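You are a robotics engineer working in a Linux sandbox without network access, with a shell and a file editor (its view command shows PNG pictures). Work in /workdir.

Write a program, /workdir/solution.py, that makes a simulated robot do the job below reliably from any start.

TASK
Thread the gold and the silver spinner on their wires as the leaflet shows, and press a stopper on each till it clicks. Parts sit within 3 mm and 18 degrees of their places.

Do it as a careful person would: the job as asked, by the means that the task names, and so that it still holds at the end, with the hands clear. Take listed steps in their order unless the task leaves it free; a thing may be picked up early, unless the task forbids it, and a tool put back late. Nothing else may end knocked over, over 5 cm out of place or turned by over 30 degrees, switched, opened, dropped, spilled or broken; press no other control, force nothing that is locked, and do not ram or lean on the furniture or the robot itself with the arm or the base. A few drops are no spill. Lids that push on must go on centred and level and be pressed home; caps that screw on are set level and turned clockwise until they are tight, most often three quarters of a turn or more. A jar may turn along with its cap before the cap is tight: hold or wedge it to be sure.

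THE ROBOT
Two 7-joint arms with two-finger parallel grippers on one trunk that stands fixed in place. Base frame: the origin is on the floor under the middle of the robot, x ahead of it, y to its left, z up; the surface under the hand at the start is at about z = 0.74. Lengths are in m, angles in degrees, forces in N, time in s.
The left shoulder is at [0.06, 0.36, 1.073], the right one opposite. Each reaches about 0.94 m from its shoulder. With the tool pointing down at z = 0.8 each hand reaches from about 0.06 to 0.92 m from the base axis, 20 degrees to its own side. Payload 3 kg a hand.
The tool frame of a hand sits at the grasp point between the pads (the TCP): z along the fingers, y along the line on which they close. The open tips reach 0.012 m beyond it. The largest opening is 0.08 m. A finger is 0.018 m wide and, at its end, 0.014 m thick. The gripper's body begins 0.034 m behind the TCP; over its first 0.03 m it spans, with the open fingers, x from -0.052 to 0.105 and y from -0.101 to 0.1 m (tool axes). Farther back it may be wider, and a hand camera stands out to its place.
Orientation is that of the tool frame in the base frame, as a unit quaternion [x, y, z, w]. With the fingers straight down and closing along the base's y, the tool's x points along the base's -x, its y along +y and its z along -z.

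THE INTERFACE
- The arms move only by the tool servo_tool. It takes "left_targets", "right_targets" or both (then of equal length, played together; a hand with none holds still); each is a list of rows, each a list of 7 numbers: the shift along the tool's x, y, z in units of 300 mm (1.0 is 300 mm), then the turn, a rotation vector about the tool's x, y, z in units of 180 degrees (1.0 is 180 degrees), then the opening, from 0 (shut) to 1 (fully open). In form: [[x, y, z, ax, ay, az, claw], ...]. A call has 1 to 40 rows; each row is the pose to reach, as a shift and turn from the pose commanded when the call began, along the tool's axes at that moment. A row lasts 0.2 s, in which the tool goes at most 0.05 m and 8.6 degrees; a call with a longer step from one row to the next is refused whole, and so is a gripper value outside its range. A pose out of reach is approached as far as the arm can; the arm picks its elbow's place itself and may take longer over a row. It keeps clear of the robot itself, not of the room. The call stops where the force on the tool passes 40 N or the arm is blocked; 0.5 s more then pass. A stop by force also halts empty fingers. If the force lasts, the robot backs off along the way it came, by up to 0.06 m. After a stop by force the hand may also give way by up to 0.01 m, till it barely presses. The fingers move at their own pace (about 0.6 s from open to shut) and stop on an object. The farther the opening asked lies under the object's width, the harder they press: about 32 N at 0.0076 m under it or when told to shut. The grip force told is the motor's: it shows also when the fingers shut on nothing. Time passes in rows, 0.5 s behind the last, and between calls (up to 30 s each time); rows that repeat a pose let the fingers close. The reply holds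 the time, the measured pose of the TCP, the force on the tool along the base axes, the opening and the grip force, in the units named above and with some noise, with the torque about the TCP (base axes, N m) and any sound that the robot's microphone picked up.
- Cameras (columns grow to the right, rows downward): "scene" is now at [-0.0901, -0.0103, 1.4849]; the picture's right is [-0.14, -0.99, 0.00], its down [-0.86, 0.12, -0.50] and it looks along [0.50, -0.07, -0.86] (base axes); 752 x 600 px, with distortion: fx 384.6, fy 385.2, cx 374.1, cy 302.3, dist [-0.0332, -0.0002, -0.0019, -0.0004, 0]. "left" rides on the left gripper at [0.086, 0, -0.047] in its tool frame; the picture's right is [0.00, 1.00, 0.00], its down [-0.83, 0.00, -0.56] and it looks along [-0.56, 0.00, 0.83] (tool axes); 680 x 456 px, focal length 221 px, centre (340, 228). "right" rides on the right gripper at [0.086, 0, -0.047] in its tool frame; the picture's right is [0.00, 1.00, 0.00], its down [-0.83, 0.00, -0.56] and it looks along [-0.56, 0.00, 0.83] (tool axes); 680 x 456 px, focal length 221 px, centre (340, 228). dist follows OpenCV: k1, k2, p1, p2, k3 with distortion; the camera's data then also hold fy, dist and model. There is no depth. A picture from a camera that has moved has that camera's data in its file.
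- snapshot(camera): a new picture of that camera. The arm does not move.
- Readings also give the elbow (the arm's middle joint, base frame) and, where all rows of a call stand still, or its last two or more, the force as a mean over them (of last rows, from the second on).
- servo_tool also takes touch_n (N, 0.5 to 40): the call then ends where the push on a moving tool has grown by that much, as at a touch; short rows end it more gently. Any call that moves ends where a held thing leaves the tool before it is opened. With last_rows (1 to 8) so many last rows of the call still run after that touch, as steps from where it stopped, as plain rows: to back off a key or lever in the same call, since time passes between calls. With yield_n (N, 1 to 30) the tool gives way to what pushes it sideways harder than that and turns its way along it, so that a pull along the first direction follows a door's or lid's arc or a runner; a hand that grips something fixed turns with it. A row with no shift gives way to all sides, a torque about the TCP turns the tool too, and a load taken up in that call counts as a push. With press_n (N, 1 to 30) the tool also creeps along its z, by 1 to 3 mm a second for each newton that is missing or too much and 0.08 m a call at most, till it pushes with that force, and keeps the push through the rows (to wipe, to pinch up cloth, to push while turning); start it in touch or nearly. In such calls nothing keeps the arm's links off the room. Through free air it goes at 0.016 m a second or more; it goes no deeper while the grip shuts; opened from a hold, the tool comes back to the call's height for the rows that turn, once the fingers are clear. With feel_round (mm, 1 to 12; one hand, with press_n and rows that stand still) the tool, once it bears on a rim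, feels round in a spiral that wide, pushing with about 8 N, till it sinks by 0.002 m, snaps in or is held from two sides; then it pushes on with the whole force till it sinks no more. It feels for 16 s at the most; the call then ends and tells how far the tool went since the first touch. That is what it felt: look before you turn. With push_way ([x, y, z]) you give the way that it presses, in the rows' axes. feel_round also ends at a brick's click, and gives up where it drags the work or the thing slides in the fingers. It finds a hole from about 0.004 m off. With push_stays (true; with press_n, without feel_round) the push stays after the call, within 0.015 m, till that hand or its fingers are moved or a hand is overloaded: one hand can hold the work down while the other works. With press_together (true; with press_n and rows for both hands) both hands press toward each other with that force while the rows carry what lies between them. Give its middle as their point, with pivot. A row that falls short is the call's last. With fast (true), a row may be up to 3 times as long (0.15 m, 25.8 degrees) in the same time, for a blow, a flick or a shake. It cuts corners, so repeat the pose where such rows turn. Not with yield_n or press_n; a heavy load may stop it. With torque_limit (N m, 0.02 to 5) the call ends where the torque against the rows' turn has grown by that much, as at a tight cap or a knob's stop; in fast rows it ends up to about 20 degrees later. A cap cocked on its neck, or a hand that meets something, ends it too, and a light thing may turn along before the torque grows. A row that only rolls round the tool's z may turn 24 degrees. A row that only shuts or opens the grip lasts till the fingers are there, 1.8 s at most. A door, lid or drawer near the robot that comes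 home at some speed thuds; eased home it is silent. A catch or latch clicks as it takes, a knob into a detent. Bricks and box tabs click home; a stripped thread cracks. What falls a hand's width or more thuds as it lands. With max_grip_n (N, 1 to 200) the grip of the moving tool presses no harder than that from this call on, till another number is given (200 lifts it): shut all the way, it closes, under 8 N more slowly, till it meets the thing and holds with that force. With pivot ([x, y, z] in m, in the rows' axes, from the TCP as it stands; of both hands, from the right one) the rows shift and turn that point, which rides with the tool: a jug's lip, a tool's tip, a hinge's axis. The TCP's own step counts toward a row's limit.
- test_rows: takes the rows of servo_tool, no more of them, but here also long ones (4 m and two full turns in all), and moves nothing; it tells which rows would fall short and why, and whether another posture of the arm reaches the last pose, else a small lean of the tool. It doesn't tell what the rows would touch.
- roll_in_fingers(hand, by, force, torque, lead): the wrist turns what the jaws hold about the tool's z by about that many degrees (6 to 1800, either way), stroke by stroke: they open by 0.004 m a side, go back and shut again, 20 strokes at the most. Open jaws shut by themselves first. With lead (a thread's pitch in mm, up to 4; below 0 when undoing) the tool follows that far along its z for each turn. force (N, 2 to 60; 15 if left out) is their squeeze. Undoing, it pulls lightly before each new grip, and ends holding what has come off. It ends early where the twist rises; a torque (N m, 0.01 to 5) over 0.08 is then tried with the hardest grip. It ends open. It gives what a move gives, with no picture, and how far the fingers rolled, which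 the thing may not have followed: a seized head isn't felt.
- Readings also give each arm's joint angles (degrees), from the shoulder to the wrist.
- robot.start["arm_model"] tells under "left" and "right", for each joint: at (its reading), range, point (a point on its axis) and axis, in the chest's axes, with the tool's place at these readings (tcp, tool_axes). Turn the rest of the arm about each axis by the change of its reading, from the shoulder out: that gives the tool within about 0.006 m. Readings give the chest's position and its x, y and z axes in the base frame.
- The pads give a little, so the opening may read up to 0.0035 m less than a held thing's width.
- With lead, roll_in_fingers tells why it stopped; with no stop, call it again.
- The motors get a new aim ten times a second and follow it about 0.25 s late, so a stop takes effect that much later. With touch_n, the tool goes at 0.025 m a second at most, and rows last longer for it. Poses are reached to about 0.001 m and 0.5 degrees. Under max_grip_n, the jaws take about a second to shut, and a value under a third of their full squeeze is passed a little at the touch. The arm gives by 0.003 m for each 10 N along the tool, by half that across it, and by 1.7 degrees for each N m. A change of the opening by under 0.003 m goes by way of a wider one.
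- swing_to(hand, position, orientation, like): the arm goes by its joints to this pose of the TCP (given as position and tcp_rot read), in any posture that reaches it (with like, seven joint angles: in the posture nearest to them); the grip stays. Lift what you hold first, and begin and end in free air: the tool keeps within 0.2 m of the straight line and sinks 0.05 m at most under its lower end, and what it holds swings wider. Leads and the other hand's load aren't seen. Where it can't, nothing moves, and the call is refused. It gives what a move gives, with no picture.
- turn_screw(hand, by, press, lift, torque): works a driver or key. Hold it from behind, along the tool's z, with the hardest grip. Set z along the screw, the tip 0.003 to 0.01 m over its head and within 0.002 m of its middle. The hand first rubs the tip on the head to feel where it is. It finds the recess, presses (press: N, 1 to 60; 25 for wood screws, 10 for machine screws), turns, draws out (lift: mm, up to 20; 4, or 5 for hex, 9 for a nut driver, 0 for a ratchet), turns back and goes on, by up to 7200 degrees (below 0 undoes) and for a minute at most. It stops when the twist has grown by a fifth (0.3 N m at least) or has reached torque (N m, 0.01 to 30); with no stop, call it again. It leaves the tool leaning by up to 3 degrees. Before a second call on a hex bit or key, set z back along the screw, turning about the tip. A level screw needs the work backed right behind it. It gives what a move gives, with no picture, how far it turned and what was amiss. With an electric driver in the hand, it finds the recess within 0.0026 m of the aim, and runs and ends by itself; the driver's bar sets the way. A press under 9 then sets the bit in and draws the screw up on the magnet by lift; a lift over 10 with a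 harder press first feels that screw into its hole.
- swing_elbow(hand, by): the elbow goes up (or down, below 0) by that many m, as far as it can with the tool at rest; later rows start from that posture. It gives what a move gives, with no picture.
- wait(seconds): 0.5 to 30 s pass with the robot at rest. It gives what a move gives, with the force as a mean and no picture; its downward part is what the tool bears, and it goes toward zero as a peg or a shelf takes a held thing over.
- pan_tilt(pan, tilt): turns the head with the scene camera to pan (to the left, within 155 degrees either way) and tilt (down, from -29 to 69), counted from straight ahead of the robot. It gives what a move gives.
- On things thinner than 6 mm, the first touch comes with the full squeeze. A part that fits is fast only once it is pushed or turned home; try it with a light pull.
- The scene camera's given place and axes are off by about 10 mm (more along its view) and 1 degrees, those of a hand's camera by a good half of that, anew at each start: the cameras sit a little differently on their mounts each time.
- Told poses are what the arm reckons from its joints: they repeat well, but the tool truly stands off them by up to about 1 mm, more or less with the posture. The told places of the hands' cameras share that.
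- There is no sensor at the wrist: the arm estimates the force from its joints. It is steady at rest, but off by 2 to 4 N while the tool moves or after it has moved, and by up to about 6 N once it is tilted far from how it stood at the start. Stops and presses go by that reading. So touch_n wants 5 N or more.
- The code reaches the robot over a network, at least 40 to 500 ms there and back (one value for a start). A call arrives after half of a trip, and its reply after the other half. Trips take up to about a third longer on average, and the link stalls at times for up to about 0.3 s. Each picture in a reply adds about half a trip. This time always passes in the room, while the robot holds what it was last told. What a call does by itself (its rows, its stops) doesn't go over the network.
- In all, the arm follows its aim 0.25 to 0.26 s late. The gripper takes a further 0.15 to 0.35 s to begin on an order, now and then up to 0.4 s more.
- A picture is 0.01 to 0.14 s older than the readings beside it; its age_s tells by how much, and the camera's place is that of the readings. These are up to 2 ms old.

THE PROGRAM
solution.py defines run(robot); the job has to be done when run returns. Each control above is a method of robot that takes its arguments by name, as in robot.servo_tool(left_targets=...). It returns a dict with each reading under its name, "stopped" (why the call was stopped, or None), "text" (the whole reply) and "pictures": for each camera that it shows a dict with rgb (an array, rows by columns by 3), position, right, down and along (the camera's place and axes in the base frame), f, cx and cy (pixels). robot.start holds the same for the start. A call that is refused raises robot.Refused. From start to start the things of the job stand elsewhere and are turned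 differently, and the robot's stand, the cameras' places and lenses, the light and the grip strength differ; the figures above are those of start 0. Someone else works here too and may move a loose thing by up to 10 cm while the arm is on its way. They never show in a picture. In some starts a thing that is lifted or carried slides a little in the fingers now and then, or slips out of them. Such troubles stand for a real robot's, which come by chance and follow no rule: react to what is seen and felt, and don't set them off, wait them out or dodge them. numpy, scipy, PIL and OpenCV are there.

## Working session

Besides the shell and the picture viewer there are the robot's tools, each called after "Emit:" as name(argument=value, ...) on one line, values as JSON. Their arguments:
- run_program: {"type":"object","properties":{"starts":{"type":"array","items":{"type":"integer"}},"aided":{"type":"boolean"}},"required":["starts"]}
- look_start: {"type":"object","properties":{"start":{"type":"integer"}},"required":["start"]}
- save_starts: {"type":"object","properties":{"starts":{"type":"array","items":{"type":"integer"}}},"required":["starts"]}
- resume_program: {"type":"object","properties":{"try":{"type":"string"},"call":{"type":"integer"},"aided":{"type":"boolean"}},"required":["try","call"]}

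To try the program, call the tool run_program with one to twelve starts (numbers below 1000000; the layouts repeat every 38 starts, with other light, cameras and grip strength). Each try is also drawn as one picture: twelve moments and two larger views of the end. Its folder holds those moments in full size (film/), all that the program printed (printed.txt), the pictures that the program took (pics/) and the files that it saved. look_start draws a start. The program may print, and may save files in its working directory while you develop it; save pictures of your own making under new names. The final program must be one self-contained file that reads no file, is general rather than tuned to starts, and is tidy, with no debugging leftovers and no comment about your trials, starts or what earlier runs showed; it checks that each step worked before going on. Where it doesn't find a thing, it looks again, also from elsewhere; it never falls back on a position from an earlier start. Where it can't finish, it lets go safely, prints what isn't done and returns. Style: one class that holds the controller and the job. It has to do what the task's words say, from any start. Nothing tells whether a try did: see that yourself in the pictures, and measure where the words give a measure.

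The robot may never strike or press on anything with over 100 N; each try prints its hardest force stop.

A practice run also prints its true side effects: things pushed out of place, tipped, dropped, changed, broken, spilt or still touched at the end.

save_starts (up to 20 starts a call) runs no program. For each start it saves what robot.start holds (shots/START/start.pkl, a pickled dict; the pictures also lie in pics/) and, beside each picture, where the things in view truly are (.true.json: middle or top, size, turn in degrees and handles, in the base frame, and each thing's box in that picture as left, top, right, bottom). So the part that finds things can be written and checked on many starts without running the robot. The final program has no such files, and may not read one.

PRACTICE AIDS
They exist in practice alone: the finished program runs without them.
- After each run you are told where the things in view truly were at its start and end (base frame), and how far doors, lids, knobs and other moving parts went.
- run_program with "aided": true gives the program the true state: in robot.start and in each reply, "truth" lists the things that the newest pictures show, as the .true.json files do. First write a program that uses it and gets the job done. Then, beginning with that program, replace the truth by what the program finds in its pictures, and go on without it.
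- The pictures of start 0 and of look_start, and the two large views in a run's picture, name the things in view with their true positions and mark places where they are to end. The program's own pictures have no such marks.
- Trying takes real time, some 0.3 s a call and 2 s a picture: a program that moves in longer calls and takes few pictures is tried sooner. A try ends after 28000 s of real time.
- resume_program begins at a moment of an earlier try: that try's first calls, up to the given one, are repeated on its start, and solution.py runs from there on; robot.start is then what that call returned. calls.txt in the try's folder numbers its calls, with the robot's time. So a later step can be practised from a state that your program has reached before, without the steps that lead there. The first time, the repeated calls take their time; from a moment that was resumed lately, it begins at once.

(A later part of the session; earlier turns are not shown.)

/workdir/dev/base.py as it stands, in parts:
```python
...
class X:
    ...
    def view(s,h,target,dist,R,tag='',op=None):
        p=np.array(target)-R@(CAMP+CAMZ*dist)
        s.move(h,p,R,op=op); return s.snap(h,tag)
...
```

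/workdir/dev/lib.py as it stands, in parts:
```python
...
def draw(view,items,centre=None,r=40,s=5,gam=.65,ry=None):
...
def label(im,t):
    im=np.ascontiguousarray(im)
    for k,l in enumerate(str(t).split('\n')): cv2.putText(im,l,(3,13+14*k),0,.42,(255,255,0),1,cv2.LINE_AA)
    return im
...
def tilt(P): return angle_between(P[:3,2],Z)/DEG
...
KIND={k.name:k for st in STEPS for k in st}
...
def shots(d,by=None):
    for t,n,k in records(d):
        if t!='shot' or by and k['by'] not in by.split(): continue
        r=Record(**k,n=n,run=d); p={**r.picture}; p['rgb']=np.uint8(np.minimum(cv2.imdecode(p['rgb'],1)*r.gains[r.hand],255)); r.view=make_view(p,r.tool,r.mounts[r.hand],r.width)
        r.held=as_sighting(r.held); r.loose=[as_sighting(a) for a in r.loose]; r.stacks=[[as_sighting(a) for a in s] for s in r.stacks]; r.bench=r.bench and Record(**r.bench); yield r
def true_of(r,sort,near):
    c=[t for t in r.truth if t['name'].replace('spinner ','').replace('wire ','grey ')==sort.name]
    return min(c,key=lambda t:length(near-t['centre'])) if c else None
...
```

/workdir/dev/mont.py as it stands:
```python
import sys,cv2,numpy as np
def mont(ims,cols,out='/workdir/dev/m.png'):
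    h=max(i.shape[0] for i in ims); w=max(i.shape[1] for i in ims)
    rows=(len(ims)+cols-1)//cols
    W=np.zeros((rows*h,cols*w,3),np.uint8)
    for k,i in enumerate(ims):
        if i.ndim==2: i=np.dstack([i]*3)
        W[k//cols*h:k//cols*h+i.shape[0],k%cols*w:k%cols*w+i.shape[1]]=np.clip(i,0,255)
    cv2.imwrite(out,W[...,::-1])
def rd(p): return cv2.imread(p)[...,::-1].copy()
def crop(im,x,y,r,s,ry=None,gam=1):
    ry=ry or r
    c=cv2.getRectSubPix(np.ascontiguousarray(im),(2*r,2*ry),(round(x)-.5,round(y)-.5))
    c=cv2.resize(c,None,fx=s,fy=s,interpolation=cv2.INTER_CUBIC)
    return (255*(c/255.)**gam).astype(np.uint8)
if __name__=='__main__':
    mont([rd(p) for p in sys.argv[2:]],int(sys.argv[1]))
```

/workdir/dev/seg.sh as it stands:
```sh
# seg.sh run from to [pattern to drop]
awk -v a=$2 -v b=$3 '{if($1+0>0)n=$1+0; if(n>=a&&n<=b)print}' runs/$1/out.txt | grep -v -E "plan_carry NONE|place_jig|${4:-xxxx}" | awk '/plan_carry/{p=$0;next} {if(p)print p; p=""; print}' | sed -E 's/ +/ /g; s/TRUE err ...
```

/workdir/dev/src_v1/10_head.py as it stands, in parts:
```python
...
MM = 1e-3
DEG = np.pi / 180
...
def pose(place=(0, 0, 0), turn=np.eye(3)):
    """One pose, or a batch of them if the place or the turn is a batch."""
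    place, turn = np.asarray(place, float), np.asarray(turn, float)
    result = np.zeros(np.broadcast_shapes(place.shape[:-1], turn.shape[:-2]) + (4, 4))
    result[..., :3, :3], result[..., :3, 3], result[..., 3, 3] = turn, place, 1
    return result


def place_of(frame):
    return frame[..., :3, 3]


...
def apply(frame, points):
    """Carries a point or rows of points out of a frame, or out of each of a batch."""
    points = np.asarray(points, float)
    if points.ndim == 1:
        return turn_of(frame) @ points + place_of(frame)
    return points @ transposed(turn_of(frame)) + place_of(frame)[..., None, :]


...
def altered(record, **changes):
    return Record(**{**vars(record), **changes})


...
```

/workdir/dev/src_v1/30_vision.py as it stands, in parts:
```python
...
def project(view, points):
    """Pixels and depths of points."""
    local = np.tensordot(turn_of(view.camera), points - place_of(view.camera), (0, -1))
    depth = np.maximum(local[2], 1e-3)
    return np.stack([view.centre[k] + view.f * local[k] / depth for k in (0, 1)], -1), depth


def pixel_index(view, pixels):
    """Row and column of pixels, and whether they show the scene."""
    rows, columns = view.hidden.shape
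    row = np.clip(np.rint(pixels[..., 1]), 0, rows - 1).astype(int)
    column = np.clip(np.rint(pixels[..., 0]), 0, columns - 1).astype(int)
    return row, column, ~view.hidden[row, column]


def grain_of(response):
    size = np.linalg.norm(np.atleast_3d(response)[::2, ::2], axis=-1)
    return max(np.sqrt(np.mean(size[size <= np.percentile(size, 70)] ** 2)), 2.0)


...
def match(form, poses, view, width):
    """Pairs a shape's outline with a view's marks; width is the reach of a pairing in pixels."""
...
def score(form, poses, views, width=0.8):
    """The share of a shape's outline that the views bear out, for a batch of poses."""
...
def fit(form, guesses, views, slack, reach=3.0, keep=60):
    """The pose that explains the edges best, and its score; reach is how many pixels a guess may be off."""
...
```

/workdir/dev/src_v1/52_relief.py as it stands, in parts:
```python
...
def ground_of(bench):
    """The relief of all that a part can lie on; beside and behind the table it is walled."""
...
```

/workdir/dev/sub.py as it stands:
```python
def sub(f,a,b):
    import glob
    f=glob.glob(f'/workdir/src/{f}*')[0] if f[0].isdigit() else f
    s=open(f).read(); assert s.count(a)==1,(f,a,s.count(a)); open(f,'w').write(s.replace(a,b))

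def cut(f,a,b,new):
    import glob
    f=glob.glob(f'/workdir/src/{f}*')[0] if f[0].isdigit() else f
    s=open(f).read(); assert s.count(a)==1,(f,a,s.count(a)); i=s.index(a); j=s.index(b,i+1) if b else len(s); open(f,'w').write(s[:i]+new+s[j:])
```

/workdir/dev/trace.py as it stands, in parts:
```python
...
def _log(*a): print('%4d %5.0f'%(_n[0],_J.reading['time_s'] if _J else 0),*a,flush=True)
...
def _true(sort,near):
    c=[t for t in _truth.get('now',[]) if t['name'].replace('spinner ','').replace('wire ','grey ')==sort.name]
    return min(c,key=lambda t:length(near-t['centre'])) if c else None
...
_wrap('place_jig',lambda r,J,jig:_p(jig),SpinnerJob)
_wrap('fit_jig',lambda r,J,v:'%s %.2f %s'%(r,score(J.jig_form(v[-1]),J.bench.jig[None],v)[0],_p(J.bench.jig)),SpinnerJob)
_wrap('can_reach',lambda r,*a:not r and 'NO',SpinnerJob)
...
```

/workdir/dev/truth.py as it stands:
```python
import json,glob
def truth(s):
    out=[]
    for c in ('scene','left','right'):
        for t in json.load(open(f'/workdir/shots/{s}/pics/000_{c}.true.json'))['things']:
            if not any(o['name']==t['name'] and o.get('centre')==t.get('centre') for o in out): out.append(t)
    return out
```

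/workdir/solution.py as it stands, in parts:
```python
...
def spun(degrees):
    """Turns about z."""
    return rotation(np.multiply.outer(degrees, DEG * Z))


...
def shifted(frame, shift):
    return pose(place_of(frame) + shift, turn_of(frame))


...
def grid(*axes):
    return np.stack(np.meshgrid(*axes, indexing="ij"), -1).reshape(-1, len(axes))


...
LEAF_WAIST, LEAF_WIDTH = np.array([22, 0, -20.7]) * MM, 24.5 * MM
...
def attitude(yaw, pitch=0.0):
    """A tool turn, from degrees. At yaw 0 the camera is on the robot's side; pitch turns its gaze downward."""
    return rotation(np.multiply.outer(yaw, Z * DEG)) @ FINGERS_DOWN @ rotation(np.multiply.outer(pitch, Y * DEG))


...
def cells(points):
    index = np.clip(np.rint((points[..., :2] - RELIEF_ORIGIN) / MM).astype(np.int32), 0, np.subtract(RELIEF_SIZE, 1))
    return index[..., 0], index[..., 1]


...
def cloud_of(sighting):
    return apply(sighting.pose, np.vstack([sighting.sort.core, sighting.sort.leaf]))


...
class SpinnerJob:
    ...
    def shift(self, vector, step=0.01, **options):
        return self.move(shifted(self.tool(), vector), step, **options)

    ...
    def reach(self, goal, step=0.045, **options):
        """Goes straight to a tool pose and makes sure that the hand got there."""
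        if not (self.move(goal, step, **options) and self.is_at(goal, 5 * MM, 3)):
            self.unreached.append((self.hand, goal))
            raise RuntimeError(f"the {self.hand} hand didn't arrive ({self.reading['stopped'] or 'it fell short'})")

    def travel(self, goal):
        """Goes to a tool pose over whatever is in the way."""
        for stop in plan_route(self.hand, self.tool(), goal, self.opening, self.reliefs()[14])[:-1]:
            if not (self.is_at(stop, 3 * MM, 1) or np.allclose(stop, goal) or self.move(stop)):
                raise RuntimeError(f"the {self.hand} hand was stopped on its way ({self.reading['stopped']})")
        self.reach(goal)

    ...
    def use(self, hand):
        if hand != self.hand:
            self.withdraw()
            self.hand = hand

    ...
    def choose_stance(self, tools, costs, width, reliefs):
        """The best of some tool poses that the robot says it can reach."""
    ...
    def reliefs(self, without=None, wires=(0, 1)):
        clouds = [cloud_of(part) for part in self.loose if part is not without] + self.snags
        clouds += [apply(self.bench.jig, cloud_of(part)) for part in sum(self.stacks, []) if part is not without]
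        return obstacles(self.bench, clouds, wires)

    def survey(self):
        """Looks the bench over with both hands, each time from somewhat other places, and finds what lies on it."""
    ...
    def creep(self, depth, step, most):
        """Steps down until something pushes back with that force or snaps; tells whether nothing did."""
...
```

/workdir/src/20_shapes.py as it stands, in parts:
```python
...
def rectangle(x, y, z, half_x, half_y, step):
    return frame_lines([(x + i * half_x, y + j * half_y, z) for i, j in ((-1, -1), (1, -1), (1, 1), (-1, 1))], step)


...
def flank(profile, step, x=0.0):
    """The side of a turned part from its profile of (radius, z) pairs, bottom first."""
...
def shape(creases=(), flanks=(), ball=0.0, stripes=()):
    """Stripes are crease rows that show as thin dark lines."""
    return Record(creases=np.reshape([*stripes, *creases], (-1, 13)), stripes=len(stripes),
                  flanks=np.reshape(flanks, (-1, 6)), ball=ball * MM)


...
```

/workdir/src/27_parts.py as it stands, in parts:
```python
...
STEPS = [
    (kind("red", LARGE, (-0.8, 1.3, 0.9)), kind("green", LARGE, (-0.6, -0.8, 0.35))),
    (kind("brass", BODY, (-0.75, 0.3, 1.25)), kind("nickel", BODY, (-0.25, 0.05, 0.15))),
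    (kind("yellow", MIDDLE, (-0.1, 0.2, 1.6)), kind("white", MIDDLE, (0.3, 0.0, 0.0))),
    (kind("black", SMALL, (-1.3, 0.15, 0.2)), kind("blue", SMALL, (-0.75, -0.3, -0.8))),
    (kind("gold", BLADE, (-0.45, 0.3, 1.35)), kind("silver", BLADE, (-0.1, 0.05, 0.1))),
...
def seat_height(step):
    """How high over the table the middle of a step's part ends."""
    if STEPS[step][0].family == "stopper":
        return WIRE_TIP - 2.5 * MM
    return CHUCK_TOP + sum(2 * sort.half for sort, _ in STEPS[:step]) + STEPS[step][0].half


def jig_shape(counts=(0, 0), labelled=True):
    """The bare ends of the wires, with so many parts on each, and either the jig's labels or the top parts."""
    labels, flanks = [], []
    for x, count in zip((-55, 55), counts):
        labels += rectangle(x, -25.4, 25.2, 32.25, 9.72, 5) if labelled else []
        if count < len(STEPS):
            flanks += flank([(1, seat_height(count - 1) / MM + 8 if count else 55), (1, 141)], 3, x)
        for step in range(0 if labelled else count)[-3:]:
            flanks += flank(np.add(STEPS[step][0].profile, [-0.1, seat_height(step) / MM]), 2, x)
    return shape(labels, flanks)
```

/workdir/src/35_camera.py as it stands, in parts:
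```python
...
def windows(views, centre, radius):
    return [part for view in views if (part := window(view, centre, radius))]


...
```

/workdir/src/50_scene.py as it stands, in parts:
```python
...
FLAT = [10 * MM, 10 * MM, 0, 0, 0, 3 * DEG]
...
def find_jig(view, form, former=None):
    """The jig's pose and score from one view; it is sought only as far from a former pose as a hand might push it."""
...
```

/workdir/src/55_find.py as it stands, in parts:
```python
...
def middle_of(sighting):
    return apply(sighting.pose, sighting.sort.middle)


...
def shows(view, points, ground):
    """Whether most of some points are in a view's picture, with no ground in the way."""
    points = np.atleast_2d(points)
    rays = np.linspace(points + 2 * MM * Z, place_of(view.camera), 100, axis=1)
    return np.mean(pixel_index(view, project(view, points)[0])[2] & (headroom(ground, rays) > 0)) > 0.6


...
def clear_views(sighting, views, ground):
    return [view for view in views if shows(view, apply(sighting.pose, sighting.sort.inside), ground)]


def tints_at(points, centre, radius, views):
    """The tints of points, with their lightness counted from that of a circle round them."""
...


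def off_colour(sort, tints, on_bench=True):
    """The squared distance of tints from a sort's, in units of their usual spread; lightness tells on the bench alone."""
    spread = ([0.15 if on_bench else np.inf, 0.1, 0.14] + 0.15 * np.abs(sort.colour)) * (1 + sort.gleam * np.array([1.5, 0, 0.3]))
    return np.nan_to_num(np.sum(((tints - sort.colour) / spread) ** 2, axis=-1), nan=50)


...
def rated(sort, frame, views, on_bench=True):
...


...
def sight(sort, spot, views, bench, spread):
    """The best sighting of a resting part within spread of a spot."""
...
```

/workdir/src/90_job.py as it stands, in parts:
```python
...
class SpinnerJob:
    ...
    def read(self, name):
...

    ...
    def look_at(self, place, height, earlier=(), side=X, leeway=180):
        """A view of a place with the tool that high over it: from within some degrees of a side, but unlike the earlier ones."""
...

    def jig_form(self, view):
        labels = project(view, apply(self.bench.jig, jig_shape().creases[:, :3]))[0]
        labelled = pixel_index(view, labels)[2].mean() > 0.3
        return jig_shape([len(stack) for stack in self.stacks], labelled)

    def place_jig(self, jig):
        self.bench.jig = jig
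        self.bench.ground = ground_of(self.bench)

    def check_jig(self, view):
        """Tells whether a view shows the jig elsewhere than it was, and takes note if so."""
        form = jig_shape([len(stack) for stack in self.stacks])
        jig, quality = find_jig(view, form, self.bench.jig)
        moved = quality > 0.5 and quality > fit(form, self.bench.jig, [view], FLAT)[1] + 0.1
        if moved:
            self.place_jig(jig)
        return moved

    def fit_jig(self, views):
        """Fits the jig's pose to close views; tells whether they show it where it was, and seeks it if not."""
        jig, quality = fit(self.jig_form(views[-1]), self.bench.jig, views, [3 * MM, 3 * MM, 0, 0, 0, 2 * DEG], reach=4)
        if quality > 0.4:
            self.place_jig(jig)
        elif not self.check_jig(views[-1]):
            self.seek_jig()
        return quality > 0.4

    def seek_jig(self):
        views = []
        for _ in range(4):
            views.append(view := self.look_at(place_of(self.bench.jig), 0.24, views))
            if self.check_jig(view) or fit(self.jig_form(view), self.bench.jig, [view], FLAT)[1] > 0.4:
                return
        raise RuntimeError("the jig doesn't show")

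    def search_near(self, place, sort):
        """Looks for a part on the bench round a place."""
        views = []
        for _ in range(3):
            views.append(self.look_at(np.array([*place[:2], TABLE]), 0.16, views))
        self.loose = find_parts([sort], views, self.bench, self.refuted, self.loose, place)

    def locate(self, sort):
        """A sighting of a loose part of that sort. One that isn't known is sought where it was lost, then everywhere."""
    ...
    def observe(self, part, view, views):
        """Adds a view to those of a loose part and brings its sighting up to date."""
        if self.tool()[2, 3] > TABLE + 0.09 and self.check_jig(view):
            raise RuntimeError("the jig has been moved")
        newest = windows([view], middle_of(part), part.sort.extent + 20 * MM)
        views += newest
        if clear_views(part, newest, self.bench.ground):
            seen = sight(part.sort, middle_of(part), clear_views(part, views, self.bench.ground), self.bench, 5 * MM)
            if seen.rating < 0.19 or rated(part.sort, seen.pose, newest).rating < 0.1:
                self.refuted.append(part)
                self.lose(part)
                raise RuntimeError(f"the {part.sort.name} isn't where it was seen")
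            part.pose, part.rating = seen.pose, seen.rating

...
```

```bash
cd /workdir && export OMP_NUM_THREADS=1; sh dev/seg.sh 023_start3 36 36; sh dev/seg.sh 023_start3 158 330 fit_jig | head -24; sh dev/seg.sh 023_start3 480 548 "sight " | head -20; echo; sh dev/seg.sh 023_start16 36 36; sh dev/seg.sh 023_start16 625 920 "fit_jig" | head -50
```

```text
 36 58 find_parts 14 of 14 nick:0.42 grey:0.34 (82s)
 158 249 sight_on_wire brass body 0.51 dz1.4 [ 648.5 -132.1 816.2] t1 y-176 E [-1.5 0.9 1.2] t0 y-109 
 158 249 ===== nickel body
 158 249 plan_carry r c10.0(3.0,6.3) p0>-90 w13 o[-5. 7.] 
 164 256 sight 0.25/0.25 b-0.16 [ 688.2 -197.6 746.7] t90 y-64 E [0.2 1.4 0.7] t90 y-154 
 167 260 sight 0.26/0.23 b-0.16 [ 688.2 -197.6 747. ] t90 y-65 E [0.2 1.4 1. ] t90 y-154 
 170 263 sight 0.21/0.03 b0.46 [ 687.9 -197.5 746.6] t90 y116 E [-0.1 1.5 0.6] t90 y-154 
Setback: the nickel body isn't where it was seen.
 171 266 ===== nickel body
 181 277 find_parts 10 of 1 grey:0.34 (13s)
 217 347 find_parts 10 of 11 silv:0.41 grey:0.39 (77s)
 255 434 find_parts 10 of 11 grey:0.42 pink:0.42 nick:0.42 (55s)
 255 434 plan_carry r c9.5(2.5,6.3) p0>-90 w13 o[-5. 7.] 
 259 469 sight 0.24/0.24 b-0.16 [ 687.4 -197.6 746.8] t90 y106 E [-0.6 1.4 0.8] t90 y-154 
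 262 472 sight 0.21/0.13 b-0.24 [ 687.4 -197.7 746.8] t90 y120 E [-0.6 1.3 0.8] t90 y-154 
 265 475 sight 0.11/-0.11 b0.33 [ 687.2 -197.5 746.3] t90 y108 E [-0.8 1.5 0.3] t90 y-154 
Setback: the nickel body isn't where it was seen.
 266 478 ===== nickel body
 276 489 find_parts 9 of 1 grey:0.42 pink:0.42 (12s)
 314 563 find_parts 10 of 11 grey:0.35 (47s)
 480 854 ===== gold blade
 508 895 plan_carry r c11.0(0.5,9.9) p32>-80 w7 o[-1.5 6. ] 
 514 903 set_jaws width 6.5 F[-3.4 0.3 -1.8] 
 524 921 fit_jig False 0.15 [ 703.9 -129.6 740. ] t0 y4 
 530 933 fit_jig False 0.15 [ 703.9 -129.6 740. ] t0 y4 
 536 944 fit_jig False 0.14 [ 703.9 -129.6 740. ] t0 y4 
 542 955 fit_jig False 0.15 [ 703.9 -129.6 740. ] t0 y4 
Setback: the gold blade can't be brought over its wire.

 36 66 find_parts 14 of 14 whit:0.45 (41s)
 625 1023 sight_on_wire silver blade 0.55 dz-0.4 [ 637.9 -130.8 856.2] t9 y-27 E [-0.4 0.1 -0.4] t9 y-28 
 625 1023 sight_on_wire pink bead 0.69 dz-0.6 [ 637.9 -130.8 866.7] t0 y-24 E [-0.1 0.2 -1.3] t3 y-96 
 625 1023 ===== grey stopper
 627 1030 plan_carry r c3.3(0.9,0.5) p-20>-20 w12 o[3. 8.] 
 631 1034 sight 0.46/0.46 b0.00 [ 862.5 -193.5 746.5] t0 y-0 E [0.5 0.5 0.5] t0 y31 
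 634 1038 sight 0.46/0.35 b0.00 [ 862.2 -193.7 747.1] t0 y0 E [0.2 0.3 1.1] t0 y31 
 637 1042 sight 0.36/-0.01 b0.00 [ 862.7 -193.4 746.4] t0 y0 E [0.7 0.6 0.4] t0 y31 
Setback: the grey stopper isn't where it was seen.
 638 1045 ===== grey stopper
 648 1061 find_parts 2 of 1 grey:0.43 (4s)
 648 1061 plan_carry r c1.6(0.9,0.4) p0>0 w12 o[-0. 6.] 
 652 1069 sight 0.40/0.40 b0.00 [762.3 -41.9 746.5] t0 y0 E [0.3 0.1 0.5] t0 y-145 
 654 1071 sight 0.46/0.47 b0.00 [762.4 -41.9 746.5] t0 y-0 E [0.4 0.1 0.5] t0 y-145 
 657 1075 sight 0.47/0.41 b0.00 [762.4 -41.8 746.4] t0 y0 E [0.4 0.2 0.4] t0 y-145 
 657 1075 plan_carry r c1.4(0.6,0.1) p0>0 w12 o[-0. 7.] 
 663 1084 set_jaws width 10.8 F[1.6 0.7 0.2] 
 670 1095 sight_in_hand 0.39 moved [-0.6 0. -0.8] turned [-0. -0. -0.] E [-0.1 -0.3 0.2] t0 y-141 
 670 1095 sight_in_hand 0.39 moved [-0.6 0. -0.8] turned [-0. -0. -0.] E [-0.1 -0.3 0.2] t0 y-141 
 670 1095 sight_in_hand 0.39 moved [-0.6 0. -0.8] turned [-0. -0.4 -0. ] E [-0.1 -0.3 0.2] t0 y-141 
 678 1108 creep True 896.7:0/0 894.8:1/1 892.7:1/1 891.3:2/1
 682 1112 ! snap [537.4 -85.3 887.6] [-1.2, -0.7, 1.3]
 682 1114 creep False 890.2:0/0 889.3:-1/2 888.5:0/1 887.6:-1/2
 689 1123 sight_on_wire gold blade 0.48 dz-1.2 [538.2 -85.4 855.4] t9 y157 E [ 1. -0.1 -1.2] t9 y156 
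 689 1123 sight_on_wire grey stopper 0.42 dz0.6 [538.2 -85.5 881.1] t0 y156 E [ 0.2 -0.5 0.1] t0 y-140 
 689 1123 ===== grey stopper
 689 1123 plan_carry r c3.7(1.0,0.5) p-20>-20 w12 o[1.5 9. ] 
 695 1131 sight 0.49/0.49 b0.00 [ 862.4 -193.6 746.6] t0 y0 E [0.4 0.4 0.6] t0 y31 
 698 1134 sight 0.45/0.37 b0.00 [ 862.4 -193.5 746.7] t0 y-0 E [0.4 0.5 0.7] t0 y31 
 701 1138 sight 0.37/0.05 b0.00 [ 862.4 -193.7 746.7] t0 y0 E [0.4 0.3 0.7] t0 y31 
Setback: the grey stopper isn't where it was seen.
 702 1141 ===== grey stopper
 712 1157 find_parts 0 of 1 (3s)
 750 1229 find_parts 1 of 1 (21s)
 750 1229 plan_carry r c4.0(1.2,0.9) p-20>-20 w12 o[3. 8.] 
 756 1260 sight 0.42/0.42 b0.00 [ 862.6 -193.2 746.6] t0 y0 E [0.6 0.8 0.6] t0 y31 
 759 1264 sight 0.43/0.41 b0.00 [ 862.8 -193.2 746.3] t0 y-0 E [0.8 0.8 0.3] t0 y31 
 762 1268 sight 0.42/0.02 b0.00 [ 862.5 -193.5 746.7] t0 y0 E [0.5 0.5 0.7] t0 y31 
Setback: the grey stopper isn't where it was seen.
 763 1271 ===== grey stopper
 773 1287 find_parts 0 of 1 (3s)
 811 1358 find_parts 0 of 1 (15s)
 851 1445 find_parts 1 of 1 grey:0.25 (14s)
Setback: there is no way to grip the grey stopper.
 852 1462 ===== grey stopper
 862 1479 find_parts 0 of 1 
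 903 1554 find_parts 1 of 1 (14s)
 903 1554 plan_carry r c4.4(1.3,0.9) p-20>-20 w12 o[1.5 9. ] 
 909 1578 sight 0.41/0.41 b0.00 [ 862.5 -193.7 746.6] t0 y-0 E [0.5 0.3 0.6] t0 y31 
 912 1581 sight 0.44/0.41 b0.00 [ 862.5 -193.6 746.6] t0 y-0 E [0.5 0.4 0.6] t0 y31 
 915 1585 sight 0.42/0.00 b0.00 [ 862.3 -193.6 746.7] t0 y0 E [0.3 0.4 0.7] t0 y31 
```

```bash
cd /workdir && export OMP_NUM_THREADS=1; cat > dev/exam1.py <<'E'
exec(open('/workdir/dev/lib.py').read())
ims=[]
for a in sys.argv[1:]:
    d,name,n0,n1=a.split(':'); sort=next(k for k in KIND.values() if k.name.startswith(name)); R=[r for r in shots(d) if int(n0)<=r.n<=int(n1)][-3:]
    t=true_of(R[-1],sort,place_of(R[-1].tool)) or true_of(R[0],sort,place_of(R[0].tool)); c=np.array(t['centre']); b=R[-1].bench; b.ground=ground_of(b)
    V=windows([r.view for r in R],c,sort.extent+20*MM); s=sight(sort,c,V,b,5*MM); print(a,'%.2f'%s.rating,tilt(s.pose),(middle_of(s)-c)*1e3,sort.colour)
    for r,v in zip(R,V):
        print('  score %.2f'%score(sort.shape,s.pose[None],[v])[0],np.nanmedian(tints_at(apply(s.pose,sort.inside),middle_of(s),sort.extent+8*MM,[v]),0))
        ims.append(label(draw(r.view,[(sort.shape,s.pose)],centre=c,r=50,s=3),r.n))
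mont(ims,3)
E
python dev/exam1.py 023_start3:nick:160:170 023_start16:grey:627:637; cp dev/m.png /tmp/m1.png; cat > /tmp/a.py <<'E'
exec(open('/workdir/dev/lib.py').read())
for r in shots('023_start3','aim'):
    if r.n>514: break
f=jig_shape([4,1],False); J,q=fit(f,r.bench.jig,[r.view],[3*MM,3*MM,0,0,0,2*DEG],reach=4); m=match(f,J[None],r.view,.8); print(r.n,q,m.shown.sum(),m.seen.sum(),m.support.sum())
mont([rd('/tmp/m1.png'),draw(r.view,[(f,J)],apply(r.view.camera,Z),340,1,ry=228)],2)
E
python /tmp/a.py
```

```text
023_start3:nick:160:170 0.21 89.99999999953499 [-0.08  1.52  0.55] [-0.25  0.05  0.15]
  score 0.31 [-0.07  0.19  0.31]
  score 0.36 [0.19 0.21 0.33]
  score 0.34 [0.4  0.21 0.36]
023_start16:grey:627:637 0.36 0.00011459665254114654 [0.75 0.57 0.38] [-0.3  0.  -0.1]
  score 0.48 [-0.45  0.01  0.  ]
  score 0.50 [-0.84  0.03  0.03]
  score 0.53 [-1.22  0.1   0.2 ]
521 0.32671471558523596 42 150 18.62273878835845
```

View /workdir/dev/m.png

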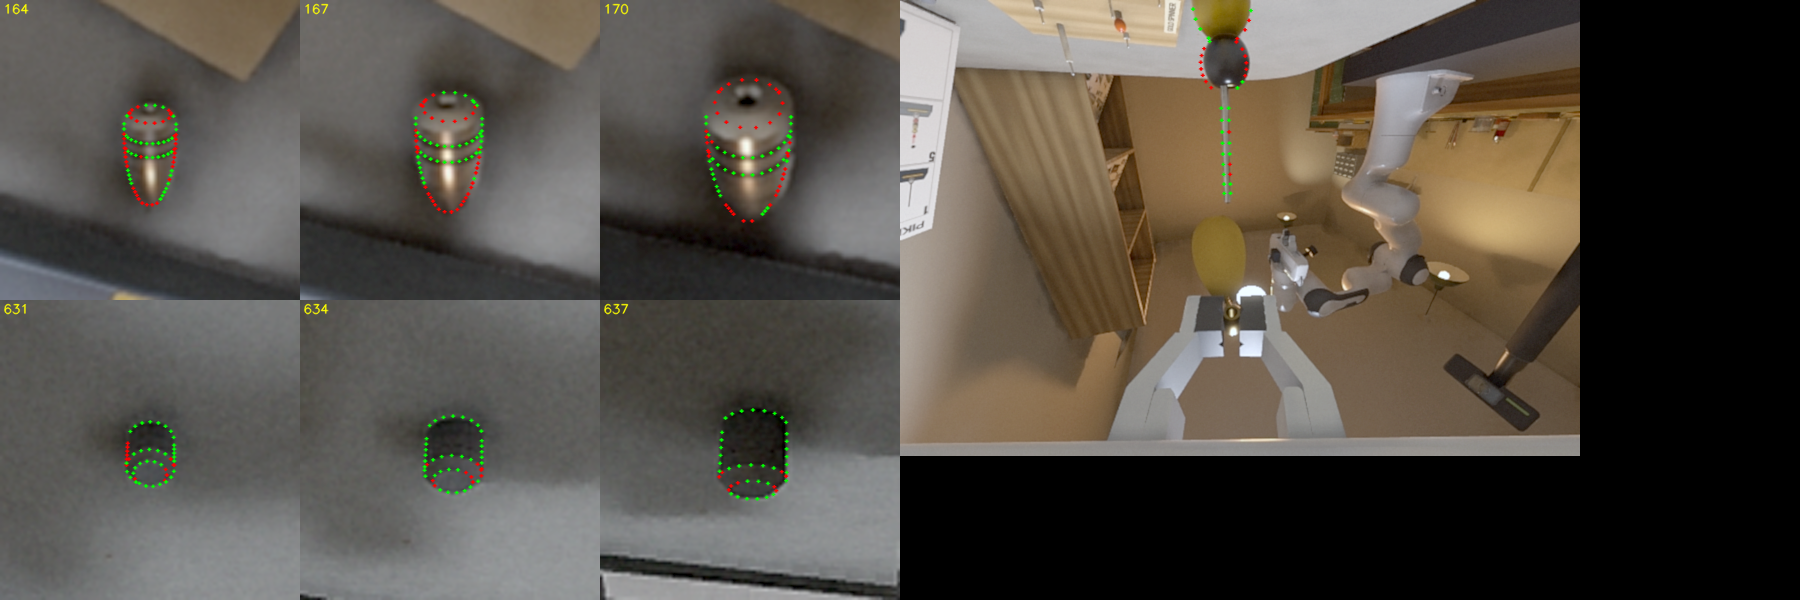

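```bash
cd /workdir && export OMP_NUM_THREADS=1; cat > /tmp/e.py <<'E'
import sys; sys.path.insert(0,'/workdir/dev')
from sub import *
cut('27','def jig_shape','','''def jig_shape(counts=(0, 0), topmost=0):
    """The jig's labels and, with so many parts on each wire, its bare end and so many of the topmost parts."""
    labels, flanks = [], []
    for x, count in zip((-55, 55), counts):
        labels += rectangle(x, -25.4, 25.2, 32.25, 9.72, 5)
        if count < len(STEPS):
            flanks += flank([(1, seat_height(count - 1) / MM + 8 if count else 55), (1, 141)], 3, x)
        for step in range(max(count - topmost, 0), count):
            flanks += flank(np.add(STEPS[step][0].profile, [-0.1, seat_height(step) / MM]), 2, x)
    return shape(labels, flanks)


''')
sub('30','''def grain_of(''','''def in_picture(view, points):
    return pixel_index(view, project(view, points)[0])[2]


def pictured(form, frame, view):
    """As much of a shape as a view has in its picture."""
    creases, flanks = (rows[in_picture(view, apply(frame, rows[:, :3]))] for rows in (form.creases, form.flanks))
    return altered(form, creases=creases, flanks=flanks)


def grain_of(''')
sub('55','pixel_index(view, project(view, points)[0])[2] &','in_picture(view, points) &')
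cut('90','    def jig_form','    def place_jig','''    def jig_form(self, topmost=0):
        return jig_shape([len(stack) for stack in self.stacks], topmost)

''')
cut('90','    def check_jig','    def search_near','''    def check_jig(self, view):
        """Tells whether a view shows the jig elsewhere than it was, and takes note if so."""
        jig, quality = find_jig(view, self.jig_form(), self.bench.jig)
        moved = quality > 0.5 and quality > fit(self.jig_form(), self.bench.jig, [view], FLAT)[1] + 0.1
        if moved:
            self.place_jig(jig)
        return moved

    def fit_jig(self, views):
        """Fits the jig's pose to close views; tells whether they show it where it was, and seeks it if not.

        The topmost parts on the wires stand in for the labels where those are out of the picture.
        """
        form, least = pictured(self.jig_form(), self.bench.jig, views[-1]), 0.42
        if len(form.creases) < 20:
            form, least = pictured(self.jig_form(2), self.bench.jig, views[-1]), 0.3
        jig, quality = fit(form, self.bench.jig, views, [MM, MM, 0, 0, 0, DEG], reach=4)
        if quality > least:
            self.place_jig(jig)
        elif not self.check_jig(views[-1]):
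            self.seek_jig()
        return quality > least

    def seek_jig(self):
        views = []
        for _ in range(4):
            views.append(self.look_at(place_of(self.bench.jig), 0.24, views))
            self.check_jig(views[-1])
            jig, quality = fit(self.jig_form(), self.bench.jig, views[-1:], FLAT, reach=5)
            if quality > 0.4:
                return self.place_jig(jig)
        raise RuntimeError("the jig doesn't show")

''')
cut('90','            seen = sight(part.sort, middle_of(part), clear_views','                self.refuted.append','''            sort, clear = part.sort, clear_views(part, views, self.bench.ground)
            seen = rated(sort, sight(sort, middle_of(part), clear, self.bench, 5 * MM).pose, clear, evenly_lit=False)
            if seen.rating < 0.2 or score(sort.shape, seen.pose[None], newest)[0] < 0.14:
''')
s=open('/workdir/src/55_find.py').read().replace('on_bench','evenly_lit').replace('lightness tells on the bench alone','lightness tells in even light alone'); open('/workdir/src/55_find.py','w').write(s)
E
python /tmp/e.py; for a in "11 401 505" "13 426 527" "20 432 579"; do set -- $a; echo $1; sh dev/seg.sh 023_start$1 $2 $3 "fit_jig|on_wire|find_parts|=====" | awk '/ sight /{p=$0;next} /plan_c/{q=$0;next} {if(p)print p; if(q)print q; p="";q=""; print}'; done
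```

```text
11
 427 578 sight 0.62/0.49 b0.56 [828.6 3.6 746.8] t41 y-123 E [-0.5 0.2 0.5] t40 y-124 
 427 578 plan_carry r c7.7(4.7,0.4) p-10>-10 w24 o[0. 6.] 
 439 594 creep False 754.9:0/0 753.8:-2/2 753.7:-2/2 753.5:0/1 753.5:2/3 753.5:2/4 753.5:4/5
 441 595 ! row 3 (right hand): the held thing left the tool None [810.6 -21.8 753.7] [1.5, 1.4, 2.4]
 441 599 set_jaws width 9.0 F[1.5 1.4 2.4] 
Setback: the gold blade is not in the fingers.
 445 602 ! thud [809.6 -22.3 900.3] [2.3, 0.5, 2.0]
 483 659 sight 0.54/0.47 b0.67 [857.8 37.3 747. ] t41 y146 E [-0.5 -0.5 0.6] t40 y146 
 483 659 plan_carry l c5.8(0.5,2.6) p-20>-20 w24 o[1.5 7. ] 
 495 674 creep False 756.1:0/0 755.2:0/2 755.4:-0/2 755.1:1/2 755.1:3/1 755.1:4/1 755.0:5/1
 497 678 set_jaws width 23.0 F[-2.4 -1.2 1.2] 
 498 679 set_jaws width 22.3 F[-2.4 -1.4 1.3] 
13
 455 638 sight 0.47/0.47 b-1.50 [ 771.9 -123.6 746.6] t41 y-102 E [ 0.2 -0.1 0.3] t40 y-101 
 455 638 plan_carry r c9.3(2.4,0.3) p0>0 w52 o[0. 8.] 
 464 650 creep False 754.5:0/0 754.5:-0/0 754.3:2/1 754.1:4/1
 466 654 set_jaws width 51.2 F[ 0.8 -0.3 1.9] 
 467 655 set_jaws width 50.6 F[0.9 0.4 1.9] 
 468 655 ! row 3 (right hand): the held thing left the tool None [ 771.2 -141.3 767.5] [1.3, 0.1, 12.4]
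Setback: the silver blade is not in the fingers.
 508 718 sight 0.48/0.51 b-1.71 [ 770.1 -135.4 746.8] t41 y-102 E [0.3 0.2 0.5] t40 y-101 
 508 718 plan_carry r c9.2(2.3,0.3) p0>0 w52 o[0. 8.] 
 517 730 creep False 754.4:0/0 754.4:-0/0 754.2:2/0 754.1:4/1
 519 734 set_jaws width 51.2 F[ 0. -0.7 1.9] 
 520 736 set_jaws width 50.2 F[0. 0.4 2.1] 
 521 736 ! row 3 (right hand): the held thing left the tool None [ 769.8 -152.6 772.5] [0.6, 0.5, 19.3]
 525 742 ! row 6 (right hand): F changed by as much as was asked None [651.1 0.1 786.5] [0.4, 0.9, 0.4]
20
 460 626 sight 0.48/0.49 b1.00 [761.2 -96.3 746.2] t41 y-107 E [-0.5 -0.3 -0.1] t40 y-107 
 460 626 plan_carry r c7.6(0.9,0.1) p0>0 w52 o[0. 8.] (4s)
 470 642 creep False 754.5:0/0 753.3:0/0 753.2:2/1 753.2:3/1 753.0:5/0
 472 646 set_jaws width 51.1 F[3.3 0.7 2. ] 
 473 647 set_jaws width 50.4 F[2. 0.1 3.2] 
 474 647 ! row 4 (right hand): the held thing left the tool None [ 755.9 -115.8 767.5] [-0.3, -0.4, 9.8]
Setback: the silver blade is not in the fingers.
 509 707 sight 0.48/0.44 b0.79 [ 756.3 -109.3 746.1] t41 y-107 E [-0.3 -0.3 -0.1] t40 y-107 
 509 707 plan_carry r c7.4(0.8,0.1) p0>0 w52 o[0. 8.] (3s)
 518 721 creep False 753.6:0/0 753.7:0/0 753.4:2/0 753.2:4/1
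 520 724 set_jaws width 51.1 F[ 3. -0.9 2.3] 
 521 725 set_jaws width 50.4 F[ 2.1 -1.6 1.5] 
 522 725 ! row 3 (right hand): the held thing left the tool None [ 752.7 -126.3 768.2] [2.5, 1.2, 3.7]
Setback: the silver blade is not in the fingers.
 557 785 sight 0.48/0.50 b1.12 [ 753.7 -119.3 746.1] t41 y-107 E [-0.1 -0.2 -0.2] t40 y-107 
 557 785 plan_carry r c7.7(1.0,0.1) p0>0 w52 o[0. 8.] (3s)
 569 802 creep False 753.6:0/0 753.6:-0/0 753.3:1/1 753.2:2/0 753.1:4/1 753.1:4/1 752.8:6/2
 571 806 set_jaws width 51.1 F[ 1.3 -3.1 2.2] 
 572 808 set_jaws width 50.4 F[ 2.5 -3.2 2.1] 
 577 814 ! row 6 (right hand): F changed by as much as was asked None [ 661.6 -200.2 785.1] [2.0, 0.4, -0.5]
```

```bash
cd /workdir && export OMP_NUM_THREADS=1; cat > dev/exp9.py <<'E'
def _drag(J,top,vec,force,without,opening=0.0):
    R=J.reliefs(without=without); yaw,pitch=grid(np.arange(0,360,15),[0]).T
    tools=pose(top+17*MM*Z,attitude(yaw,pitch)); J.opening=opening
    st=J.choose_stance(tools,0,0.002,R); J.travel(shifted(st.tool,.02*Z)); J.reach(st.tool,.005); J.creep(.014,.001,force)
    J.robot.track=[]
    for k in range(3): J.shift(vec/3,.003); _log('   F',J.read('wrist_force'),J.read('position')*1e3)
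    J.shift(.03*Z); J.look_at(top,.1)
def _main(J):
    J.survey()
    for name in ('silver blade','gold blade'):
        b=next(p for p in J.loose if p.sort.name==name); J.use('left' if b.pose[1,3]>0 else 'right'); J.look_at(middle_of(b),.1); t=_true(b.sort,middle_of(b)); _log('before',name,t['centre'],t['yaw'],t['tilt'])
        R=J.reliefs(without=b)[3]; V=[.045*spun(a)@X for a in range(0,360,15)]; v=min(V,key=lambda v:sum((R[cells(cloud_of(b)+v*s)]>0).sum() for s in (.3,.6,1))+v[0])
        _drag(J,apply(b.pose,LEAF_WAIST*.8)+2*MM*Z,v,4,b); t=_true(b.sort,middle_of(b)); _log('after',v*1e3,t['centre'],t['yaw'],t['tilt'])
    jt=lambda:[(t['centre'],t['yaw']) for t in _truth['now'] if 'jig' in t['name']]
    for force in (10,22):
        v=J.look_at(place_of(J.bench.jig),.24); J.check_jig(v); _log('jig',jt())
        d=J.bench.jig[:3,0]; d=-d*np.sign(d[0])
        try: _drag(J,apply(J.bench.jig,[0,.028,.025]),.015*d,force,None)
        except RuntimeError as e: _log(e)
        J.look_at(place_of(J.bench.jig),.24); _log('jig after',force,.015*d*1e3,jt())
E
cat src/*.py dev/trace.py dev/exp9.py > solution.py; sed -i 's/J.jig_form(v\[-1\])/J.jig_form()/' dev/trace.py solution.py
```

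```text
(no output)
```

Emit:
run_program(starts=[13,7], aided=true)

```text
start 13: the program ran to its end; ended at 222 s after 142 calls; force stops 1, the hardest at 40 N; side effects: none; picture: runs/024_start13/film.png
truly, at the start (base frame, m): spinner jig middle [0.52, 0.056, 0.811], turned -115.0 degrees; red bead middle [0.757, 0.132, 0.747], turned -118.0 degrees; brass spinner body middle [0.551, 0.194, 0.753], turned 121.0 degrees; yellow bead middle [0.763, 0.05, 0.746], turned 104.0 degrees; black bead middle [0.668, 0.227, 0.76], turned 83.0 degrees; gold spinner blade middle [0.63, 0.398, 0.748], turned -126.0 degrees; orange bead middle [0.606, 0.295, 0.76], turned 83.0 degrees; green bead middle [0.578, -0.326, 0.747], turned 106.0 degrees; nickel spinner body middle [0.564, -0.26, 0.762], turned 41.0 degrees; white bead middle [0.758, -0.321, 0.746], turned 51.0 degrees; blue bead middle [0.676, -0.13, 0.76], turned -92.0 degrees; silver spinner blade middle [0.768, -0.143, 0.744], turned -101.0 degrees; pink bead middle [0.604, -0.187, 0.76], turned -92.0 degrees; wire stopper middle [0.506, 0.201, 0.746], turned -180.0 degrees; wire stopper middle [0.742, 0.003, 0.746], turned -60.0 degrees; gold spinner board middle [0.631, 0.292, 0.769], turned -97.0 degrees
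truly, at the end (base frame, m): spinner jig middle [0.518, 0.053, 0.811], turned -116.0 degrees; red bead middle [0.757, 0.132, 0.747], turned -118.0 degrees; brass spinner body middle [0.551, 0.194, 0.753], turned 121.0 degrees; gold spinner blade middle [0.637, 0.418, 0.744], turned -126.0 degrees; green bead middle [0.578, -0.326, 0.747], turned 106.0 degrees; nickel spinner body middle [0.564, -0.26, 0.762], turned 41.0 degrees; white bead middle [0.758, -0.321, 0.746], turned 51.0 degrees; blue bead middle [0.676, -0.13, 0.76], turned -92.0 degrees; silver spinner blade middle [0.75, -0.176, 0.744], turned -101.0 degrees; pink bead middle [0.604, -0.187, 0.76], turned -92.0 degrees; wire stopper middle [0.506, 0.201, 0.746], turned -180.0 degrees; wire stopper middle [0.742, 0.003, 0.746], turned -60.0 degrees; gold spinner board middle [0.631, 0.292, 0.769], turned -97.0 degrees; silver spinner board middle [0.629, -0.188, 0.769], turned -92.0 degrees; spinner leaflet middle [0.91, 0.004, 0.873], turned -97.0 degrees

start 7: the program ran to its end; ended at 247 s after 147 calls; force stops 0; side effects: none; picture: runs/024_start7/film.png
truly, at the start (base frame, m): spinner jig middle [0.673, 0.024, 0.811], turned -179.0 degrees; red bead middle [0.507, 0.243, 0.747], turned 3.0 degrees; brass spinner body middle [0.534, 0.064, 0.753], turned -168.0 degrees; yellow bead middle [0.709, 0.223, 0.755], turned 80.0 degrees; black bead middle [0.683, 0.139, 0.76], turned 93.0 degrees; gold spinner blade middle [0.573, 0.07, 0.747], turned 77.0 degrees; orange bead middle [0.61, 0.196, 0.76], turned 93.0 degrees; green bead middle [0.748, -0.074, 0.747], turned 102.0 degrees; nickel spinner body middle [0.641, -0.249, 0.762], turned -172.0 degrees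; white bead middle [0.698, -0.038, 0.746], turned -124.0 degrees; blue bead middle [0.669, -0.201, 0.76], turned -80.0 degrees; silver spinner blade middle [0.533, -0.099, 0.744], turned 160.0 degrees; pink bead middle [0.611, -0.272, 0.76], turned -80.0 degrees; wire stopper middle [0.681, 0.341, 0.746], turned 2.0 degrees; wire stopper middle [0.643, -0.1, 0.746], turned -23.0 degrees; silver spinner board middle [0.635, -0.268, 0.769], turned -80.0 degrees
truly, at the end (base frame, m): spinner jig middle [0.672, 0.017, 0.811], turned -174.0 degrees; red bead middle [0.507, 0.243, 0.747], turned 3.0 degrees; brass spinner body middle [0.531, 0.064, 0.753], turned -172.0 degrees; yellow bead middle [0.709, 0.223, 0.755], turned 80.0 degrees; black bead middle [0.683, 0.139, 0.76], turned 93.0 degrees; gold spinner blade middle [0.552, 0.044, 0.747], turned 63.0 degrees; orange bead middle [0.61, 0.196, 0.76], turned 93.0 degrees; green bead middle [0.748, -0.074, 0.747], turned 102.0 degrees; nickel spinner body middle [0.641, -0.249, 0.762], turned -172.0 degrees; white bead middle [0.698, -0.038, 0.746], turned -124.0 degrees; blue bead middle [0.669, -0.201, 0.76], turned -80.0 degrees; silver spinner blade middle [0.531, -0.099, 0.744], turned 160.0 degrees; pink bead middle [0.611, -0.272, 0.76], turned -80.0 degrees; wire stopper middle [0.681, 0.341, 0.746], turned 2.0 degrees; wire stopper middle [0.643, -0.1, 0.746], turned -23.0 degrees; gold spinner board middle [0.635, 0.197, 0.769], turned -87.0 degrees
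```

```bash
cd /workdir && cat runs/024_*/out.txt | cut -c1-220
```

```text
  36    55 place_jig [520.   57.5 740. ] t0 y-114 
  36    55 find_parts 14 of 14 silv:0.45 nick:0.44 bras:0.42 grey:0.36 grey:0.36 (60s)
  41    93 before silver blade [0.768, -0.143, 0.744] -101.0 40
  49   103 creep False 764.4:0/0 764.1:1/1 764.0:2/1 763.7:3/1
  50   105    F [1.9 3.3 6.6] [ 760.6 -158.2  764. ]
  51   107    F [2.9 3.6 7.6] [ 752.7 -171.2  764. ]
  52   109    F [2.1 3.7 6.6] [ 745.2 -184.6  763.2]
  57   114 after [-22.5 -39.    0. ] [0.75, -0.176, 0.744] -101.0 40
  62   122 before gold blade [0.63, 0.398, 0.748] -126.0 52
  71   134 creep False 769.0:0/0 768.0:-0/2 767.1:1/1 767.0:3/1 766.9:5/2
  72   136    F [ 0.7 -2.5  5.8] [627.8 411.1 767.3]
  73   139    F [-0.1 -2.4  6.5] [628.  427.2 766.7]
  74   141    F [ 1.  -0.7  1.2] [628.1 442.4 764.2]
  79   146 after [ 0. 45.  0.] [0.637, 0.418, 0.744] -126.0 40
  82   149 jig [([0.52, 0.056, 0.811], -115.0)]
  95   168 creep False 781.7:0/0 780.6:-0/0 779.5:-1/0 778.6:-1/1 777.6:0/0 777.3:2/1 777.3:5/1 777.3:8/2 777.3:10/3
  96   170    F [ 4.2  5.2 10.4] [545.9  43.9 777.4]
  97   171    F [ 3.4  5.1 12. ] [542.8  38.4 777.4]
  98   173    F [ 3.7 12.1 12.2] [542.4  37.2 777.3]
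 108   183 jig after 10 [ -6.1 -13.7   0. ] [([0.518, 0.053, 0.811], -116.0)]
 111   184 jig [([0.518, 0.053, 0.811], -116.0)]
 129   207 creep False 781.6:0/0 780.5:0/0 779.5:1/0 778.5:1/0 777.3:1/1 777.2:4/1 777.2:6/3 777.2:8/4 777.2:11/5 777.2:14/6 777.2:16/7 777.2:18/8 777.2:21/9 777.2:23/10
 130   207   ! row 4 (left hand): F passed its limit at 40 N (the readings are  None [545.9  45.9 777.5] [0.7, -0.6, 0.9]
 130   209    F [ 0.7 -0.6  0.9] [545.9  45.9 777.5]
 131   210    F [ 0.3 -0.2  0.4] [544.7  41.1 777.3]
 132   211    F [ 0.6 -1.5  1.3] [542.8  36.7 777.3]
 142   221 jig after 22 [ -6.1 -13.7   0. ] [([0.518, 0.053, 0.811], -116.0)]
 142   221 END cpu 72 [0, 0]
  36    61 place_jig [672.7  23.9 740. ] t0 y-179 
  36    61 find_parts 14 of 14 gold:0.44 silv:0.41 pink:0.43 nick:0.37 grey:0.38 grey:0.29 (56s)
  41    99 before silver blade [0.533, -0.099, 0.744] 160.0 40
  47   107 creep False 763.8:0/0 763.7:3/1
  48   110    F [ 0.8  1.  -1.5] [514.2 -97.2 762.1]
  49   112    F [-0.2  1.4 -0.8] [498.3 -97.1 762.5]
  50   114    F [-0.5  1.3  3.2] [484.  -96.8 762.2]
  55   120 after [-45.   0.   0.] [0.531, -0.099, 0.744] 160.0 40
  60   128 before gold blade [0.573, 0.07, 0.747] 77.0 120
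  76   152 creep False 763.2:0/0 761.8:-1/0 760.9:-1/1 759.8:-2/1 758.9:-2/1 758.1:-2/1 757.0:-3/1 756.2:-2/1 755.9:0/1 755.5:3/2 755.4:6/3
  77   155    F [7.6 7.7 5.2] [568.5  67.2 755.8]
  78   157    F [3.6 9.4 7.3] [555.9  56.9 755.8]
  79   160    F [2.7 4.1 4.3] [544.3  43.2 755.5]
  85   167 after [-31.8 -31.8   0. ] [0.552, 0.044, 0.747] 63.0 121
  89   171 place_jig [671.7  17.2 740. ] t0 y-174 
  89   171 jig [([0.672, 0.017, 0.811], -174.0)]
 104   194 creep False 781.5:0/0 780.7:-0/1 779.7:-0/1 778.5:0/1 777.7:-0/0 777.4:2/1 777.4:4/2 777.4:6/3 777.4:7/4 777.4:9/5 777.4:11/6
 105   196    F [ 7.3 -0.4  6.3] [673.7 -10.4 777.4]
 106   198    F [6.2 1.1 7.7] [668.7 -10.6 777.6]
 107   199    F [5.3 1.7 8.5] [664.2 -11.  777.5]
 115   207 jig after 10 [-14.9  -1.6   0. ] [([0.672, 0.017, 0.811], -174.0)]
 118   209 jig [([0.672, 0.017, 0.811], -174.0)]
 136   234 creep True 781.0:0/0 780.4:0/0 778.7:0/0 777.7:1/1 777.3:2/1 777.3:4/1 777.3:5/1 777.3:7/2 777.3:9/4 777.3:11/5 777.3:13/6 777.3:15/7 777.3:17/8 777.3:19/9
 137   236    F [ 5.5  0.9 13.4] [675.  -10.7 777.4]
 138   237    F [ 9.3  0.9 13.5] [670.7 -10.8 777.5]
 139   239    F [ 9.3  2.4 13.8] [666.6 -10.8 777.5]
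 147   246 jig after 22 [-14.9  -1.6   0. ] [([0.672, 0.017, 0.811], -174.0)]
 147   246 END cpu 70 [0, 0]
```

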